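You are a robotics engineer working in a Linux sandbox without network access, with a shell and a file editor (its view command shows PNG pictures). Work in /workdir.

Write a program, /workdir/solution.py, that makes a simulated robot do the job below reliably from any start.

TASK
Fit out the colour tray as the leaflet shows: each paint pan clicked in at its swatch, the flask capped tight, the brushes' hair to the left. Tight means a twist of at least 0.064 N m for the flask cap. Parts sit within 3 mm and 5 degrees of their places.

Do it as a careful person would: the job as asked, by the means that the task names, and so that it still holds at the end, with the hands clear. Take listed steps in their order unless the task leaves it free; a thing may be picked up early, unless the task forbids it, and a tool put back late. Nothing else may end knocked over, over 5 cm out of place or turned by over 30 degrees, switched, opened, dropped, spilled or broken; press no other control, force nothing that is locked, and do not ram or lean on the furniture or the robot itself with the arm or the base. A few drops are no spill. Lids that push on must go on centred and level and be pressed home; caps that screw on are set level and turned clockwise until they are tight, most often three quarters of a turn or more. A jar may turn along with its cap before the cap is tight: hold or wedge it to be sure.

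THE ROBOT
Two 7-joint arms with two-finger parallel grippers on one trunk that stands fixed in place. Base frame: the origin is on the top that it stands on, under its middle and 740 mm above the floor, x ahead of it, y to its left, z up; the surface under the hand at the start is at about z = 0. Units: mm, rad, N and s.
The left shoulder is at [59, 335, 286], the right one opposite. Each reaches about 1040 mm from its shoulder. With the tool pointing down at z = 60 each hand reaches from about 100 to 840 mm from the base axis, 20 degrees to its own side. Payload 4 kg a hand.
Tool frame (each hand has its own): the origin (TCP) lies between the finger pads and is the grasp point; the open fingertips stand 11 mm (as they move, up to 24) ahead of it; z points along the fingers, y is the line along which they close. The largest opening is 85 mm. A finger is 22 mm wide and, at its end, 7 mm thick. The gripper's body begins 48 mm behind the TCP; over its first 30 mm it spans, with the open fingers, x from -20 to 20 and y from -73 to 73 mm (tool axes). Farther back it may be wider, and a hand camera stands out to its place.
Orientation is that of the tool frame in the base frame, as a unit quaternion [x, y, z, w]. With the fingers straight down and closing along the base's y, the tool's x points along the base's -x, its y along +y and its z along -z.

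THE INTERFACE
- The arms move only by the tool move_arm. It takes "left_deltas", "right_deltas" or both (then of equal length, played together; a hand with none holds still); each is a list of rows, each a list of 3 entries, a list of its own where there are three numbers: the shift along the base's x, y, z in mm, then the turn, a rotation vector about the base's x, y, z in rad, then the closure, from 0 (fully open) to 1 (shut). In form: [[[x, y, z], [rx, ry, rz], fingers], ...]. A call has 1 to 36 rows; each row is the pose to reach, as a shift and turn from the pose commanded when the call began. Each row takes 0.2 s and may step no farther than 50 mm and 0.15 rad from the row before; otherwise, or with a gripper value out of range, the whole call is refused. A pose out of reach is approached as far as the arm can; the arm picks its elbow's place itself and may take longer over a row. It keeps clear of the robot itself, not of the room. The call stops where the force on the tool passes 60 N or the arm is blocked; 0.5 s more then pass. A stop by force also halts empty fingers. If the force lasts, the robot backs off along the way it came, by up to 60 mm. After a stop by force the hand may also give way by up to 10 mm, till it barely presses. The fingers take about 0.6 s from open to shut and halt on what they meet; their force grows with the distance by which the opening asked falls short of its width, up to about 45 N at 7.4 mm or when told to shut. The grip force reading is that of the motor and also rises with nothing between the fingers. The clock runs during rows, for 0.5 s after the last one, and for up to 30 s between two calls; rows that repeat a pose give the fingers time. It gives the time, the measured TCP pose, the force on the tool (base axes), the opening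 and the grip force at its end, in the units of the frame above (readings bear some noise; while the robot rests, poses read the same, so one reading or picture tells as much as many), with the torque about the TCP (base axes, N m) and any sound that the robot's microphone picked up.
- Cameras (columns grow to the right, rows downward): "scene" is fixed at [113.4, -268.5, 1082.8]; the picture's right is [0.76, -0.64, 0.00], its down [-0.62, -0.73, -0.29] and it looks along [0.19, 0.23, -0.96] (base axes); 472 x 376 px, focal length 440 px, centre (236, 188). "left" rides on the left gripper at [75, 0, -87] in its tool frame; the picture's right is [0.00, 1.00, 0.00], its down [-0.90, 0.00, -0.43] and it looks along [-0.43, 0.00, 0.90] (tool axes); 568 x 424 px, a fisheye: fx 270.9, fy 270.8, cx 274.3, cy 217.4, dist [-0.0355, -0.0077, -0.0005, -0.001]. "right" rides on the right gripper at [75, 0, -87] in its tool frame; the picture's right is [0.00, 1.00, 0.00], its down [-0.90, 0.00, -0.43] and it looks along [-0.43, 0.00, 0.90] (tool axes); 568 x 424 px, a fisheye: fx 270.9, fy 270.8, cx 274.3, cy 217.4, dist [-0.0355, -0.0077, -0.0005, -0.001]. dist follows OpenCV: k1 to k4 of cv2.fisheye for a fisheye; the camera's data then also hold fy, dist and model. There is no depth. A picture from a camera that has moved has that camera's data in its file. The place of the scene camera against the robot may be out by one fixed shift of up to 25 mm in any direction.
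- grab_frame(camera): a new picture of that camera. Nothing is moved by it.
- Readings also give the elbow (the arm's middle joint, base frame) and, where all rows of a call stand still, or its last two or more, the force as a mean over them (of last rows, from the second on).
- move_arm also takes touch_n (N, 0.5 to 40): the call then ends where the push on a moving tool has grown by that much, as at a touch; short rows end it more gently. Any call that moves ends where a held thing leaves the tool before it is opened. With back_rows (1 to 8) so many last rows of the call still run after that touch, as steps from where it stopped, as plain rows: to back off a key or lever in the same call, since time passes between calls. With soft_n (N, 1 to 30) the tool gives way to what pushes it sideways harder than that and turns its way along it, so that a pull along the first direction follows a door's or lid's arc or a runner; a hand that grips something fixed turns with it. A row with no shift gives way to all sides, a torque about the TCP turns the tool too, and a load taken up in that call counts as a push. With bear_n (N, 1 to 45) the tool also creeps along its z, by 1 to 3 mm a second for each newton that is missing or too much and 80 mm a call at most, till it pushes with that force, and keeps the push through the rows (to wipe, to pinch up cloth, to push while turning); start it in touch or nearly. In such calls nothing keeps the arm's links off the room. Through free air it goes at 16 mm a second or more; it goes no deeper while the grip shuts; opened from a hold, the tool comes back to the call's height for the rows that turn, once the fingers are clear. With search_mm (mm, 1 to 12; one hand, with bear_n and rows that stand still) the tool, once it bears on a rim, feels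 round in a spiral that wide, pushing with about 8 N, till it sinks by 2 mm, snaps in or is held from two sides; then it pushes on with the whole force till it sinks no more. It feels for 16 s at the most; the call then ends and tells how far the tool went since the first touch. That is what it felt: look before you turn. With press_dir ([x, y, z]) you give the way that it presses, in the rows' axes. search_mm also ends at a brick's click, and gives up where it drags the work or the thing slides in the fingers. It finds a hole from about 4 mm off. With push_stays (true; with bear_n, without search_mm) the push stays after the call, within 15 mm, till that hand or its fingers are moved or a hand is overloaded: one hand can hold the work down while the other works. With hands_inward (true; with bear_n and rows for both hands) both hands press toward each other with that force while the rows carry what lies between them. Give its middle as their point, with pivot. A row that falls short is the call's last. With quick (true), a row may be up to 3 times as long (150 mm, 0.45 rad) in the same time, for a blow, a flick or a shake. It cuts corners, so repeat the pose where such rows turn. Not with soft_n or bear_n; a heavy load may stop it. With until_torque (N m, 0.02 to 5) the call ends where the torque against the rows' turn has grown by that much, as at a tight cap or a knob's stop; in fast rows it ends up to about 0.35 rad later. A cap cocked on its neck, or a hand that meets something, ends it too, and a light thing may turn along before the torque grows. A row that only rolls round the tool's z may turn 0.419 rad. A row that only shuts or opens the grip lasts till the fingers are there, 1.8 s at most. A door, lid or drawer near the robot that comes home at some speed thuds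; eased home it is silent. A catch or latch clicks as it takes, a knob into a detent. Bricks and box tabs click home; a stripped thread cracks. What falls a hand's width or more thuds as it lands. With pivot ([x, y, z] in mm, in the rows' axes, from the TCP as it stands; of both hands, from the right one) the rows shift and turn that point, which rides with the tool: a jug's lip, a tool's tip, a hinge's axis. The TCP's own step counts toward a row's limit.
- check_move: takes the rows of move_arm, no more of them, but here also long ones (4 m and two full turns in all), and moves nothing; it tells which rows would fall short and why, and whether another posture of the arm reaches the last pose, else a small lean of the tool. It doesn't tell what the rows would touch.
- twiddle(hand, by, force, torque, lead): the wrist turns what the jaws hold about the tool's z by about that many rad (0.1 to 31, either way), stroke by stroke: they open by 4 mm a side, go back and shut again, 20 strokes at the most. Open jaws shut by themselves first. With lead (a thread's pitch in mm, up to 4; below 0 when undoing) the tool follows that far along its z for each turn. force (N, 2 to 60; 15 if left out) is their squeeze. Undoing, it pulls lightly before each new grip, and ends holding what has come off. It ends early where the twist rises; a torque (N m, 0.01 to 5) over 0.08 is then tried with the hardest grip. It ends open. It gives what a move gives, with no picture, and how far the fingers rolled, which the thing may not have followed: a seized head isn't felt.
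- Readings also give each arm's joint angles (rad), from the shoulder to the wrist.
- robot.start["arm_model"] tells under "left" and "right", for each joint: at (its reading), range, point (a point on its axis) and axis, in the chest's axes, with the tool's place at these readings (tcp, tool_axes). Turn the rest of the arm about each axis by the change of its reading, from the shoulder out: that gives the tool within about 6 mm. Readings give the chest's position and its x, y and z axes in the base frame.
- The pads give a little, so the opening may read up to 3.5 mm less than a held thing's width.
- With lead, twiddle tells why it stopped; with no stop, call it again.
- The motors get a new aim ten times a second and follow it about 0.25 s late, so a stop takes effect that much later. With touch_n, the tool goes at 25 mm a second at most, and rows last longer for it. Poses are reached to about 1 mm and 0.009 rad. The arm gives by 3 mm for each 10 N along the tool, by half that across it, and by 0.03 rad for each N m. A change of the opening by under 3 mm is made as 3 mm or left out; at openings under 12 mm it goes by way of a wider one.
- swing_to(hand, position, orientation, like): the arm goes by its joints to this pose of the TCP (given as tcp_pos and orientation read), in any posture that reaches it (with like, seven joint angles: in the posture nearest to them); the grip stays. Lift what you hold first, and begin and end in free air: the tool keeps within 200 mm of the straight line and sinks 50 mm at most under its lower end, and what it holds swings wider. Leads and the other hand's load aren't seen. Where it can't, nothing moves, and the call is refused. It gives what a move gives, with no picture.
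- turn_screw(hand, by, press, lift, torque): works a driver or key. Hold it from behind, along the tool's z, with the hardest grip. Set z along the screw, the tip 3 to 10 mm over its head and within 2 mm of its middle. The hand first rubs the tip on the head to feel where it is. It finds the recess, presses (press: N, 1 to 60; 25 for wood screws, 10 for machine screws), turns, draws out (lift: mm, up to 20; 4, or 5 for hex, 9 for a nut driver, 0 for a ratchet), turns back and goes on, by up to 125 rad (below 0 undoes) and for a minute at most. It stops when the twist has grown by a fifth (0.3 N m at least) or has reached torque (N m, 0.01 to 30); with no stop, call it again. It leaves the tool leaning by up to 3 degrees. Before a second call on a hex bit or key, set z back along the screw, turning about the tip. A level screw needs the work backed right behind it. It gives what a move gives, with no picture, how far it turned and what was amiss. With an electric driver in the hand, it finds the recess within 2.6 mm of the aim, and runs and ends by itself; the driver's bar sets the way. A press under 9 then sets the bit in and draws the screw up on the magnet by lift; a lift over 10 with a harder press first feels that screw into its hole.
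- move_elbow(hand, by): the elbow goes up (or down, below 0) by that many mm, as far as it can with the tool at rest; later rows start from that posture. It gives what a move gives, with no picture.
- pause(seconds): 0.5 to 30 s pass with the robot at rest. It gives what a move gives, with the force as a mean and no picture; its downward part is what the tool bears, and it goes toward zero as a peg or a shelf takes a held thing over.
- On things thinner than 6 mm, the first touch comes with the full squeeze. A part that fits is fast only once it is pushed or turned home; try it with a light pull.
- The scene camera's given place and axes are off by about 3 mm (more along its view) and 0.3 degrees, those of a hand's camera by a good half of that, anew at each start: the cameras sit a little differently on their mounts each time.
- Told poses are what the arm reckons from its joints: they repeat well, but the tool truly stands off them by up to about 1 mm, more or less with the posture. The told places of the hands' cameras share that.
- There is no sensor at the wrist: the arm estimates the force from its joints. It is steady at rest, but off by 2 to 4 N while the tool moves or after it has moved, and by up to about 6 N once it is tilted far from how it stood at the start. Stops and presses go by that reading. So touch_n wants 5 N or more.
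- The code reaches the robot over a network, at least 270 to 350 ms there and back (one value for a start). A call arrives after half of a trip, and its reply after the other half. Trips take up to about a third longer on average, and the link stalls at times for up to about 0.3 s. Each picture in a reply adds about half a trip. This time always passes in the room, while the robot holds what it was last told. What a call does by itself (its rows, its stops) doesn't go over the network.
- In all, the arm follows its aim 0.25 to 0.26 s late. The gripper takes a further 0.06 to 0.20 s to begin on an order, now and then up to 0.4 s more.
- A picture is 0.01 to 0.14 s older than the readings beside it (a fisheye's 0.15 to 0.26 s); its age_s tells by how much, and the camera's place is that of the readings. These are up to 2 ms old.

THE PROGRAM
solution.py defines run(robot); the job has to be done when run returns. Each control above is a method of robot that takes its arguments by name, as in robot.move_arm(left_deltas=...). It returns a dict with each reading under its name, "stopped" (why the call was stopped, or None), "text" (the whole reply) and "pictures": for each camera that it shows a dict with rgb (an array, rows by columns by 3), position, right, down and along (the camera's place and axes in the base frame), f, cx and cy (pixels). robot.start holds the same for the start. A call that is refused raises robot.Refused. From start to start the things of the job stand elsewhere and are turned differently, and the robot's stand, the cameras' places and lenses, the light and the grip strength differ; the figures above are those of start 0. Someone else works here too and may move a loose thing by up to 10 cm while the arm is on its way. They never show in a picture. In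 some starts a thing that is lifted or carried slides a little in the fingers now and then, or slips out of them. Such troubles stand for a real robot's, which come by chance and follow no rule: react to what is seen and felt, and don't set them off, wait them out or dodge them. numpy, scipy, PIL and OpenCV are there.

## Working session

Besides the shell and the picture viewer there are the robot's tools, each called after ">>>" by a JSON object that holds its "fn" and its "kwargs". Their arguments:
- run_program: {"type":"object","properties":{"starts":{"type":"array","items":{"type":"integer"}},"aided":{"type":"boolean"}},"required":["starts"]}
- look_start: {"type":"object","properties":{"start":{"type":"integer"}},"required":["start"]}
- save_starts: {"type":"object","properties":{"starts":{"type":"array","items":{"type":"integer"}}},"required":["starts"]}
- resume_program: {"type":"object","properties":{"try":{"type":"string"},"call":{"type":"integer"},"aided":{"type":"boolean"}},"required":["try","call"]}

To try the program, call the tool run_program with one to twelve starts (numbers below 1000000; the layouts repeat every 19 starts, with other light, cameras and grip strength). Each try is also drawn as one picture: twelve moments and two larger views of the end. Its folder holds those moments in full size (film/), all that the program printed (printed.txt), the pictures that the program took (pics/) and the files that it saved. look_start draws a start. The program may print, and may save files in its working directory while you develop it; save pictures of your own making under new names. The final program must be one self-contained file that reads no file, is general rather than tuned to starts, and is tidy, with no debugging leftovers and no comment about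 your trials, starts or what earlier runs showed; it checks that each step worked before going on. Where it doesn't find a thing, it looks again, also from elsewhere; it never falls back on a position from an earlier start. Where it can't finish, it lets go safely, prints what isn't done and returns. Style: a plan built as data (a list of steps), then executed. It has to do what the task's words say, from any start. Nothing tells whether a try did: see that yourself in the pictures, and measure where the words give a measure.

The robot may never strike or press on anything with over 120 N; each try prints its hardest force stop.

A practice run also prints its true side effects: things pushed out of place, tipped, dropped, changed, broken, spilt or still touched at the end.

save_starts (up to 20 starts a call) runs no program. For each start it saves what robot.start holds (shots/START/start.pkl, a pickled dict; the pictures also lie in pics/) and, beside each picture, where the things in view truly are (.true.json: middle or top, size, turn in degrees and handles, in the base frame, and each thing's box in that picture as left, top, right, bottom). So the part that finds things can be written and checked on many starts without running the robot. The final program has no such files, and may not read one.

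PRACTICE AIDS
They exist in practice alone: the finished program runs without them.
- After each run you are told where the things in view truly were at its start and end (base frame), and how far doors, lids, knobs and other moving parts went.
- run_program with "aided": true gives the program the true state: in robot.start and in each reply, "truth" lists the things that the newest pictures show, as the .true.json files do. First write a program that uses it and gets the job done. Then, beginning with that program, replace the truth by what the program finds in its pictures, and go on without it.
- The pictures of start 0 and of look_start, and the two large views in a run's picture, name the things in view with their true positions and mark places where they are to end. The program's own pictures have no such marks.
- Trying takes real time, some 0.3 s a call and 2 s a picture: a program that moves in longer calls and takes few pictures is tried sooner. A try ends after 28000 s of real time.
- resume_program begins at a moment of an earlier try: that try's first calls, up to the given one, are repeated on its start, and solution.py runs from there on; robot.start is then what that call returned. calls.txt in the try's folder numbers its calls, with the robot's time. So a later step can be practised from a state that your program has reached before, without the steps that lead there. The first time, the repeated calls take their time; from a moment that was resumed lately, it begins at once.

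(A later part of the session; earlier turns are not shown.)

>>> {"fn": "run_program", "kwargs": {"starts": [2041,2042,2043,2044,2045,2046,2047,2048]}}

```text
start 2041: the program ran to its end; ended at 667 s after 343 calls; force stops 0; side effects: none; picture: runs/036_start2041/film.png
truly, at the start (base frame, mm): colour tray middle [338.0, 20.0, 17.0], turned -90.0 degrees; square water flask middle [118.0, -157.0, 26.0], turned -43.0 degrees; brass dipper cup middle [349.0, -204.0, 14.0], turned 25.0 degrees; brass dipper cup middle [223.0, -311.0, 14.0], turned 123.0 degrees; putty eraser middle [500.0, -99.0, 8.0], turned -111.0 degrees; china mixing tile middle [381.0, -396.0, 8.0], turned 164.0 degrees; red pocket brush middle [513.0, 27.0, 16.0], turned -94.0 degrees; blue pocket brush middle [476.0, 30.0, 16.0], turned -94.0 degrees; yellow paint pan middle [488.0, 262.0, 6.0], turned -75.0 degrees; orange paint pan middle [151.0, 381.0, 6.0], turned 60.0 degrees; red paint pan middle [481.0, 173.0, 6.0], turned -86.0 degrees; pink paint pan middle [258.0, 274.0, 6.0], turned -64.0 degrees; purple paint pan middle [520.0, 303.0, 6.0], turned 90.0 degrees; blue paint pan middle [142.0, 86.0, 6.0], turned 23.0 degrees; teal paint pan middle [218.0, 345.0, 6.0], turned 176.0 degrees; green paint pan middle [435.0, 304.0, 6.0], turned -95.0 degrees
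truly, at the end (base frame, mm): colour tray middle [329.0, 19.0, 17.0], turned -92.0 degrees; square water flask middle [387.0, -45.0, 40.0], turned -4.0 degrees; brass dipper cup middle [385.0, -105.0, 28.0], turned 67.0 degrees; brass dipper cup middle [327.0, -103.0, 29.0], turned -170.0 degrees; putty eraser middle [329.0, -43.0, 22.0], turned -92.0 degrees; china mixing tile middle [266.0, -72.0, 22.0], turned -93.0 degrees; red pocket brush middle [281.0, 74.0, 29.0], turned -92.0 degrees; blue pocket brush middle [252.0, 75.0, 29.0], turned -92.0 degrees; yellow paint pan middle [389.0, 149.0, 20.0], turned -92.0 degrees; orange paint pan middle [388.0, 120.0, 20.0], turned 88.0 degrees; red paint pan middle [387.0, 91.0, 20.0], turned -92.0 degrees; pink paint pan middle [386.0, 62.0, 20.0], turned -92.0 degrees; purple paint pan middle [385.0, 33.0, 20.0], turned 88.0 degrees; blue paint pan middle [384.0, 4.0, 20.0], turned 88.0 degrees; teal paint pan middle [335.0, 151.0, 20.0], turned 88.0 degrees; green paint pan middle [334.0, 122.0, 20.0], turned -92.0 degrees

start 2042: the program ran to its end; ended at 826 s after 422 calls; force stops 0; side effects: none; picture: runs/036_start2042/film.png
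truly, at the start (base frame, mm): colour tray middle [340.0, -95.0, 17.0], turned 90.0 degrees; square water flask middle [270.0, -363.0, 26.0], turned -39.0 degrees; brass dipper cup middle [380.0, -337.0, 14.0], turned -96.0 degrees; brass dipper cup middle [458.0, -430.0, 14.0], turned -49.0 degrees; putty eraser middle [176.0, -128.0, 8.0], turned 68.0 degrees; china mixing tile middle [194.0, -477.0, 8.0], turned 159.0 degrees; red pocket brush middle [515.0, -105.0, 16.0], turned -93.0 degrees; blue pocket brush middle [478.0, -103.0, 16.0], turned -93.0 degrees; yellow paint pan middle [492.0, 132.0, 6.0], turned -58.0 degrees; orange paint pan middle [42.0, 99.0, 6.0], turned -46.0 degrees; red paint pan middle [506.0, 68.0, 6.0], turned -69.0 degrees; pink paint pan middle [323.0, 205.0, 6.0], turned -118.0 degrees; purple paint pan middle [465.0, 247.0, 6.0], turned 152.0 degrees; blue paint pan middle [99.0, 34.0, 6.0], turned -26.0 degrees; teal paint pan middle [363.0, 163.0, 6.0], turned 85.0 degrees; green paint pan middle [548.0, 164.0, 6.0], turned -74.0 degrees
truly, at the end (base frame, mm): colour tray middle [333.0, -94.0, 17.0], turned 89.0 degrees; square water flask middle [274.0, -31.0, 40.0], turned -3.0 degrees; brass dipper cup middle [275.0, 29.0, 28.0], turned -29.0 degrees; brass dipper cup middle [333.0, 28.0, 28.0], turned 17.0 degrees; putty eraser middle [332.0, -33.0, 22.0], turned 89.0 degrees; china mixing tile middle [394.0, 0.0, 22.0], turned 89.0 degrees; red pocket brush middle [382.0, -150.0, 29.0], turned 89.0 degrees; blue pocket brush middle [411.0, -150.0, 29.0], turned 89.0 degrees; yellow paint pan middle [276.0, -225.0, 20.0], turned -91.0 degrees; orange paint pan middle [276.0, -196.0, 20.0], turned 89.0 degrees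; red paint pan middle [277.0, -167.0, 20.0], turned -90.0 degrees; pink paint pan middle [277.0, -138.0, 20.0], turned -90.0 degrees; purple paint pan middle [278.0, -109.0, 20.0], turned 89.0 degrees; blue paint pan middle [278.0, -80.0, 20.0], turned -91.0 degrees; teal paint pan middle [330.0, -226.0, 20.0], turned 89.0 degrees; green paint pan middle [330.0, -197.0, 20.0], turned -90.0 degrees
umber pan: it slipped out of the fingers
umber pan: from near, this is another one
umber pan: from near, this is another one
grey pan: it is not where it was seen

start 2043: the program ran to its end; ended at 664 s after 335 calls; force stops 0; side effects: none; picture: runs/036_start2043/film.png
truly, at the start (base frame, mm): colour tray middle [331.0, -150.0, 17.0], turned -92.0 degrees; square water flask middle [93.0, -142.0, 26.0], turned -162.0 degrees; brass dipper cup middle [490.0, -345.0, 14.0], turned 55.0 degrees; brass dipper cup middle [196.0, -432.0, 14.0], turned -60.0 degrees; putty eraser middle [341.0, -448.0, 8.0], turned 22.0 degrees; china mixing tile middle [533.0, -457.0, 8.0], turned -47.0 degrees; red pocket brush middle [510.0, -119.0, 16.0], turned -91.0 degrees; blue pocket brush middle [473.0, -118.0, 16.0], turned -91.0 degrees; yellow paint pan middle [260.0, 41.0, 6.0], turned -103.0 degrees; orange paint pan middle [190.0, 214.0, 6.0], turned 167.0 degrees; red paint pan middle [506.0, -12.0, 6.0], turned -116.0 degrees; pink paint pan middle [335.0, 142.0, 6.0], turned 78.0 degrees; purple paint pan middle [520.0, 92.0, 6.0], turned -88.0 degrees; blue paint pan middle [97.0, 16.0, 6.0], turned 157.0 degrees; teal paint pan middle [240.0, 177.0, 6.0], turned -31.0 degrees; green paint pan middle [449.0, 159.0, 6.0], turned -98.0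 degrees
truly, at the end (base frame, mm): colour tray middle [324.0, -146.0, 17.0], turned -91.0 degrees; square water flask middle [384.0, -209.0, 40.0], turned -93.0 degrees; brass dipper cup middle [325.0, -268.0, 28.0], turned 54.0 degrees; brass dipper cup middle [383.0, -270.0, 28.0], turned 141.0 degrees; putty eraser middle [326.0, -209.0, 22.0], turned 89.0 degrees; china mixing tile middle [263.0, -239.0, 22.0], turned 89.0 degrees; red pocket brush middle [276.0, -92.0, 29.0], turned -91.0 degrees; blue pocket brush middle [247.0, -91.0, 29.0], turned -91.0 degrees; yellow paint pan middle [381.0, -15.0, 20.0], turned -91.0 degrees; orange paint pan middle [381.0, -44.0, 20.0], turned 90.0 degrees; red paint pan middle [380.0, -73.0, 20.0], turned -91.0 degrees; pink paint pan middle [380.0, -102.0, 20.0], turned 90.0 degrees; purple paint pan middle [380.0, -131.0, 20.0], turned -91.0 degrees; blue paint pan middle [379.0, -160.0, 20.0], turned 89.0 degrees; teal paint pan middle [327.0, -14.0, 20.0], turned -91.0 degrees; green paint pan middle [327.0, -43.0, 20.0], turned -90.0 degrees

start 2044: the program ran to its end; ended at 1035 s after 565 calls; force stops 0; side effects: none; picture: runs/036_start2044/film.png
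truly, at the start (base frame, mm): colour tray middle [259.0, -21.0, 17.0], turned 1.0 degrees; square water flask middle [217.0, -248.0, 26.0], turned 13.0 degrees; brass dipper cup middle [351.0, -174.0, 14.0], turned -58.0 degrees; brass dipper cup middle [392.0, -260.0, 14.0], turned 126.0 degrees; putty eraser middle [196.0, -179.0, 8.0], turned 52.0 degrees; china mixing tile middle [546.0, -371.0, 8.0], turned 48.0 degrees; red pocket brush middle [499.0, -80.0, 16.0], turned -83.0 degrees; blue pocket brush middle [462.0, -84.0, 16.0], turned -83.0 degrees; yellow paint pan middle [374.0, 167.0, 6.0], turned -103.0 degrees; red paint pan middle [466.0, 123.0, 6.0], turned -59.0 degrees; pink paint pan middle [236.0, 191.0, 6.0], turned -137.0 degrees; purple paint pan middle [570.0, 188.0, 6.0], turned -8.0 degrees; blue paint pan middle [229.0, 122.0, 6.0], turned 154.0 degrees; teal paint pan middle [287.0, 206.0, 6.0], turned -117.0 degrees; green paint pan middle [485.0, 207.0, 6.0], turned -102.0 degrees; beige paint pan middle [313.0, 145.0, 6.0], turned -93.0 degrees
truly, at the end (base frame, mm): colour tray middle [259.0, -17.0, 17.0], turned 1.0 degrees; square water flask middle [320.0, 44.0, 40.0], turned -1.0 degrees; brass dipper cup middle [381.0, -13.0, 28.0], turned -37.0 degrees; brass dipper cup middle [381.0, 45.0, 28.0], turned 172.0 degrees; putty eraser middle [321.0, -14.0, 22.0], turned 1.0 degrees; china mixing tile middle [354.0, -76.0, 22.0], turned -179.0 degrees; red pocket brush middle [207.0, -67.0, 30.0], turned 1.0 degrees; blue pocket brush middle [206.0, -96.0, 29.0], turned 1.0 degrees; yellow paint pan middle [126.0, 36.0, 20.0], turned -179.0 degrees; orange paint pan middle [155.0, 37.0, 20.0], turned 1.0 degrees; red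 paint pan middle [184.0, 37.0, 20.0], turned 1.0 degrees; pink paint pan middle [213.0, 38.0, 20.0], turned -179.0 degrees; purple paint pan middle [242.0, 38.0, 20.0], turned 1.0 degrees; blue paint pan middle [271.0, 38.0, 20.0], turned -179.0 degrees; teal paint pan middle [127.0, -18.0, 20.0], turned -179.0 degrees; green paint pan middle [156.0, -17.0, 20.0], turned -179.0 degrees
back cup: it is not where it was seen
Not done: mixing tile (it was not found)

start 2045: the program ran to its end; ended at 965 s after 512 calls; force stops 0; side effects: none; picture: runs/036_start2045/film.png
truly, at the start (base frame, mm): colour tray middle [242.0, -96.0, 17.0], turned -90.0 degrees; square water flask middle [-27.0, -106.0, 26.0], turned -45.0 degrees; brass dipper cup middle [301.0, -319.0, 14.0], turned -92.0 degrees; brass dipper cup middle [484.0, -338.0, 14.0], turned 24.0 degrees; putty eraser middle [407.0, -242.0, 8.0], turned 77.0 degrees; china mixing tile middle [132.0, -494.0, 8.0], turned 26.0 degrees; red pocket brush middle [410.0, -80.0, 16.0], turned -91.0 degrees; blue pocket brush middle [373.0, -79.0, 16.0], turned -91.0 degrees; yellow paint pan middle [374.0, 81.0, 6.0], turned 103.0 degrees; orange paint pan middle [-1.0, 218.0, 6.0], turned 139.0 degrees; red paint pan middle [276.0, 189.0, 6.0], turned -80.0 degrees; pink paint pan middle [169.0, 126.0, 6.0], turned -143.0 degrees; purple paint pan middle [447.0, 249.0, 6.0], turned -59.0 degrees; blue paint pan middle [99.0, 82.0, 6.0], turned 108.0 degrees; teal paint pan middle [155.0, 211.0, 6.0], turned 28.0 degrees; green paint pan middle [361.0, 203.0, 6.0], turned 70.0 degrees
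truly, at the end (base frame, mm): colour tray middle [238.0, -91.0, 17.0], turned -88.0 degrees; square water flask middle [301.0, -151.0, 40.0], turned -90.0 degrees; brass dipper cup middle [304.0, -211.0, 28.0], turned 1.0 degrees; brass dipper cup middle [246.0, -213.0, 28.0], turned -176.0 degrees; putty eraser middle [243.0, -154.0, 22.0], turned -87.0 degrees; china mixing tile middle [183.0, -187.0, 22.0], turned -87.0 degrees; red pocket brush middle [186.0, -40.0, 29.0], turned -88.0 degrees; blue pocket brush middle [158.0, -42.0, 29.0], turned -88.0 degrees; yellow paint pan middle [288.0, 43.0, 20.0], turned 92.0 degrees; orange paint pan middle [289.0, 14.0, 20.0], turned -87.0 degrees; red paint pan middle [290.0, -15.0, 20.0], turned -88.0 degrees; pink paint pan middle [291.0, -44.0, 20.0], turned 92.0 degrees; purple paint pan middle [293.0, -73.0, 20.0], turned -87.0 degrees; blue paint pan middle [294.0, -102.0, 20.0], turned 92.0 degrees; teal paint pan middle [234.0, 41.0, 20.0], turned -87.0 degrees; green paint pan middle [235.0, 12.0, 20.0], turned 92.0 degrees
buff pan: it slipped out of the fingers
umber pan: it slipped out of the fingers
mixing tile: it slipped out of the fingers

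start 2046: the program ran to its end; ended at 622 s after 326 calls; force stops 0; side effects: none; picture: runs/036_start2046/film.png
truly, at the start (base frame, mm): colour tray middle [320.0, 11.0, 17.0], turned -85.0 degrees; square water flask middle [94.0, -43.0, 26.0], turned -114.0 degrees; brass dipper cup middle [379.0, -359.0, 14.0], turned 116.0 degrees; brass dipper cup middle [391.0, -291.0, 14.0], turned -49.0 degrees; putty eraser middle [285.0, -356.0, 8.0], turned -78.0 degrees; china mixing tile middle [407.0, -209.0, 8.0], turned 178.0 degrees; red pocket brush middle [505.0, 20.0, 16.0], turned -84.0 degrees; blue pocket brush middle [468.0, 16.0, 16.0], turned -84.0 degrees; yellow paint pan middle [371.0, 282.0, 6.0], turned -79.0 degrees; orange paint pan middle [102.0, 264.0, 6.0], turned -79.0 degrees; red paint pan middle [450.0, 237.0, 6.0], turned -107.0 degrees; pink paint pan middle [259.0, 303.0, 6.0], turned -98.0 degrees; purple paint pan middle [559.0, 284.0, 6.0], turned -34.0 degrees; blue paint pan middle [87.0, 143.0, 6.0], turned 157.0 degrees; teal paint pan middle [317.0, 348.0, 6.0], turned -172.0 degrees; green paint pan middle [462.0, 306.0, 6.0], turned -126.0 degrees
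truly, at the end (base frame, mm): colour tray middle [319.0, 9.0, 17.0], turned -85.0 degrees; square water flask middle [384.0, -48.0, 40.0], turned 3.0 degrees; brass dipper cup middle [389.0, -107.0, 28.0], turned 165.0 degrees; brass dipper cup middle [332.0, -112.0, 28.0], turned -22.0 degrees; putty eraser middle [326.0, -52.0, 22.0], turned -85.0 degrees; china mixing tile middle [267.0, -90.0, 22.0], turned -86.0 degrees; red pocket brush middle [265.0, 59.0, 29.0], turned -85.0 degrees; blue pocket brush middle [236.0, 56.0, 29.0], turned -85.0 degrees; yellow paint pan middle [363.0, 145.0, 20.0], turned -85.0 degrees; orange paint pan middle [365.0, 116.0, 20.0], turned -85.0 degrees; red paint pan middle [368.0, 87.0, 20.0], turned -84.0 degrees; pink paint pan middle [370.0, 59.0, 20.0], turned 95.0 degrees; purple paint pan middle [372.0, 30.0, 20.0], turned -85.0 degrees; blue paint pan middle [375.0, 1.0, 20.0], turned 95.0 degrees; teal paint pan middle [309.0, 141.0, 20.0], turned 95.0 degrees; green paint pan middle [311.0, 112.0, 20.0], turned -85.0 degrees

start 2047: the program ran to its end; ended at 589 s after 324 calls; force stops 0; side effects: none; picture: runs/036_start2047/film.png
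truly, at the start (base frame, mm): colour tray middle [347.0, -72.0, 17.0], turned -90.0 degrees; square water flask middle [179.0, -199.0, 26.0], turned 122.0 degrees; brass dipper cup middle [344.0, -349.0, 14.0], turned 45.0 degrees; brass dipper cup middle [424.0, -287.0, 14.0], turned -111.0 degrees; putty eraser middle [490.0, -224.0, 8.0], turned -85.0 degrees; china mixing tile middle [441.0, -450.0, 8.0], turned -91.0 degrees; red pocket brush middle [515.0, -85.0, 16.0], turned -91.0 degrees; blue pocket brush middle [478.0, -84.0, 16.0], turned -91.0 degrees; yellow paint pan middle [402.0, 170.0, 6.0], turned -90.0 degrees; orange paint pan middle [151.0, 225.0, 6.0], turned -2.0 degrees; red paint pan middle [510.0, 86.0, 6.0], turned -116.0 degrees; pink paint pan middle [342.0, 166.0, 6.0], turned -89.0 degrees; purple paint pan middle [546.0, 304.0, 6.0], turned 84.0 degrees; blue paint pan middle [160.0, 54.0, 6.0], turned -92.0 degrees; teal paint pan middle [281.0, 164.0, 6.0], turned 71.0 degrees; green paint pan middle [460.0, 177.0, 6.0], turned 163.0 degrees
truly, at the end (base frame, mm): colour tray middle [341.0, -70.0, 17.0], turned -89.0 degrees; square water flask middle [402.0, -130.0, 40.0], turned 89.0 degrees; brass dipper cup middle [404.0, -191.0, 28.0], turned 91.0 degrees; brass dipper cup middle [346.0, -192.0, 28.0], turned -109.0 degrees; putty eraser middle [344.0, -132.0, 22.0], turned 91.0 degrees; china mixing tile middle [283.0, -164.0, 22.0], turned 91.0 degrees; red pocket brush middle [290.0, -19.0, 29.0], turned -89.0 degrees; blue pocket brush middle [261.0, -18.0, 29.0], turned -89.0 degrees; yellow paint pan middle [393.0, 63.0, 20.0], turned -89.0 degrees; orange paint pan middle [394.0, 34.0, 20.0], turned 91.0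 degrees; red paint pan middle [394.0, 5.0, 20.0], turned -88.0 degrees; pink paint pan middle [395.0, -24.0, 20.0], turned -89.0 degrees; purple paint pan middle [396.0, -53.0, 20.0], turned 92.0 degrees; blue paint pan middle [396.0, -82.0, 20.0], turned -89.0 degrees; teal paint pan middle [339.0, 62.0, 20.0], turned 91.0 degrees; green paint pan middle [340.0, 33.0, 20.0], turned 91.0 degrees
flask: it is not where it was seen

start 2048: the program ran to its end; ended at 643 s after 356 calls; force stops 0; side effects: none; picture: runs/036_start2048/film.png
truly, at the start (base frame, mm): colour tray middle [308.0, -96.0, 17.0], turned -93.0 degrees; square water flask middle [307.0, -377.0, 26.0], turned -103.0 degrees; brass dipper cup middle [143.0, -24.0, 14.0], turned -160.0 degrees; brass dipper cup middle [124.0, -267.0, 14.0], turned -179.0 degrees; putty eraser middle [396.0, -360.0, 8.0], turned 109.0 degrees; china mixing tile middle [297.0, -479.0, 8.0], turned 147.0 degrees; red pocket brush middle [506.0, 5.0, 16.0], turned -103.0 degrees; blue pocket brush middle [470.0, 13.0, 16.0], turned -103.0 degrees; yellow paint pan middle [249.0, 206.0, 6.0], turned -58.0 degrees; orange paint pan middle [86.0, 178.0, 6.0], turned -71.0 degrees; red paint pan middle [460.0, 131.0, 6.0], turned -81.0 degrees; pink paint pan middle [377.0, 174.0, 6.0], turned -61.0 degrees; purple paint pan middle [448.0, 316.0, 6.0], turned -81.0 degrees; blue paint pan middle [159.0, 55.0, 6.0], turned 12.0 degrees; teal paint pan middle [232.0, 117.0, 6.0], turned 107.0 degrees; green paint pan middle [466.0, 222.0, 6.0], turned 12.0 degrees
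truly, at the end (base frame, mm): colour tray middle [306.0, -96.0, 17.0], turned -92.0 degrees; square water flask middle [364.0, -161.0, 40.0], turned -94.0 degrees; brass dipper cup middle [303.0, -218.0, 28.0], turned -95.0 degrees; brass dipper cup middle [362.0, -221.0, 28.0], turned -116.0 degrees; putty eraser middle [305.0, -159.0, 22.0], turned -92.0 degrees; china mixing tile middle [243.0, -188.0, 22.0], turned -93.0 degrees; red pocket brush middle [259.0, -41.0, 29.0], turned -93.0 degrees; blue pocket brush middle [230.0, -40.0, 29.0], turned -93.0 degrees; yellow paint pan middle [367.0, 33.0, 20.0], turned -93.0 degrees; orange paint pan middle [366.0, 4.0, 20.0], turned -93.0 degrees; red paint pan middle [364.0, -25.0, 20.0], turned -93.0 degrees; pink paint pan middle [363.0, -54.0, 20.0], turned -92.0 degrees; purple paint pan middle [362.0, -83.0, 20.0], turned -92.0 degrees; blue paint pan middle [361.0, -112.0, 20.0], turned 88.0 degrees; teal paint pan middle [313.0, 35.0, 20.0], turned 88.0 degrees; green paint pan middle [312.0, 6.0, 20.0], turned -93.0 degrees
eraser: it slipped out of the fingers
```

```bash
cd /workdir && ls runs | tail -5 && python dev/sum.py 036 | cut -c1-260 && grep -h "sits\|LEFT" runs/036_*/log.txt | head -50
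```

```text
036_start2044
036_start2045
036_start2046
036_start2047
036_start2048
036_start2041 ['[]'] survey 59s | yellow 27s l 0.1 | orange 35s l>-36 l 1.3 | red 14s l -0.1 | pink 26s r S 4.4 | purple 30s l S 3.9 | blue 27s l S 3.1 | teal 31s l>-16 l -0.1 | green 22s l S 4.0 | buff 22s r 0.1 | umber 25s l 1.6 | grey 33s l>-8 l 1.2 | black
036_start2042 ['[]'] survey 56s | yellow 35s l S 4.3 | orange 32s l S 4.4 | red 26s l S 3.7 | pink 23s l S 3.8 | purple 20s l 1.2 | blue 39s l>-30 l 1.2 | teal 27s l S 4.7 | green 22s l S 4.3 | buff 26s l S 4.8 | umber 121s l STOP#163 the held thing left the t
036_start2043 ['[]'] survey 58s | yellow 34s l S 3.3 | orange 24s r 1.0 | red 19s r S 3.9 | pink 15s r -0.2 | purple 17s r 1.1 | blue 44s r>-30 r S 4.2 | teal 21s r S 4.4 | green 19s r S 4.5 | buff 25s r 1.0 | umber 20s r S 4.1 | grey 23s r S 3.9 | black 16s r
036_start2044 ['[]'] survey 57s | yellow 32s l S 4.5 | orange 22s r 1.8 | red 17s r -0.2 | pink 18s r S 3.8 | purple 25s l S 5.0 | blue 23s l S 3.6 | teal 21s l S 4.0 | green 20s l 1.4 | buff 21s l S 4.6 | umber 22s l S 4.4 | grey 25s r 1.1 | black 19s r 0.8 |
036_start2045 ['flask -24,-105 q71/1?', 'red bru 415,-80 q70/3?', '[]'] survey 53s | yellow 41s l S 1.3 | orange 42s l>-23 l 1.8 | red 17s l 1.0 | pink 28s r S 4.6 | purple 24s l S 4.8 | blue 21s l 1.4 | teal 28s r S 5.0 | green 23s l 1.2 | buff 102s l STOP#15
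036_start2046 ['[]'] survey 53s | yellow 26s l 1.0 | orange 32s l>-36 l 0.0 | red 15s l -0.1 | pink 30s r S 4.2 | purple 26s l 1.2 | blue 27s r S 5.0 | teal 28s l S 4.7 | green 16s l 1.3 | buff 18s l 1.0 | umber 18s l 1.2 | grey 36s l>-36 l 1.0 | black 22s l S
036_start2047 ['mixing  440,-449 q69/2?', '[]'] survey 52s | yellow 27s l 1.4 | orange 35s l>-23 l 1.1 | red 22s l S 3.6 | pink 16s l 1.2 | purple 18s l 1.4 | blue 17s l 1.3 | teal 16s l 1.1 | green 18s l 1.0 | buff 16s l 1.3 | umber 20s l S 5.1 | grey 29s r S
036_start2048 ['[]'] survey 54s | yellow 32s r 2.6 | orange 31s r>-16 r -0.1 | red 15s r 1.1 | pink 18s r S 4.0 | purple 29s l S 5.4 | blue 18s l 1.0 | teal 18s l -0.1 | green 26s l S 3.8 | buff 15s l 0.1 | umber 19s l S 4.2 | grey 21s l 1.4 | black 18s l S 4.
   sits mixing tile 0 0
   sits back cup 2 2
   sits front cup 2 2
   sits flask 2 5
   sits flask cap 2 5
   sits mixing tile 0 0
   sits back cup 0 0
   sits front cup 0 0
   sits mixing tile 0 0
   sits back cup 0 0
   sits front cup 0 0
   sits flask 2 5
   sits flask cap 2 5
   sits eraser 2 5
   sits mixing tile 0 1
   sits back cup 1 1
   sits front cup 2 2
   sits flask 4 5
   sits flask cap 4 5
!! mixing tile: LEFT
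   sits flask 3 5
   sits flask cap 4 5
   sits eraser 4 5
   sits mixing tile 0 0
   sits back cup 0 0
   sits front cup 0 0
   sits flask 2 5
   sits flask cap 2 5
   sits mixing tile 0 0
   sits back cup 2 2
   sits front cup 1 1
   sits flask 2 5
   sits flask cap 2 5
   sits mixing tile 0 0
   sits back cup 0 0
   sits front cup 0 0
   sits flask 2 5
   sits flask cap 2 5
   sits mixing tile 0 0
   sits back cup 0 0
   sits front cup 0 0
   sits flask 2 5
   sits flask cap 2 5
```

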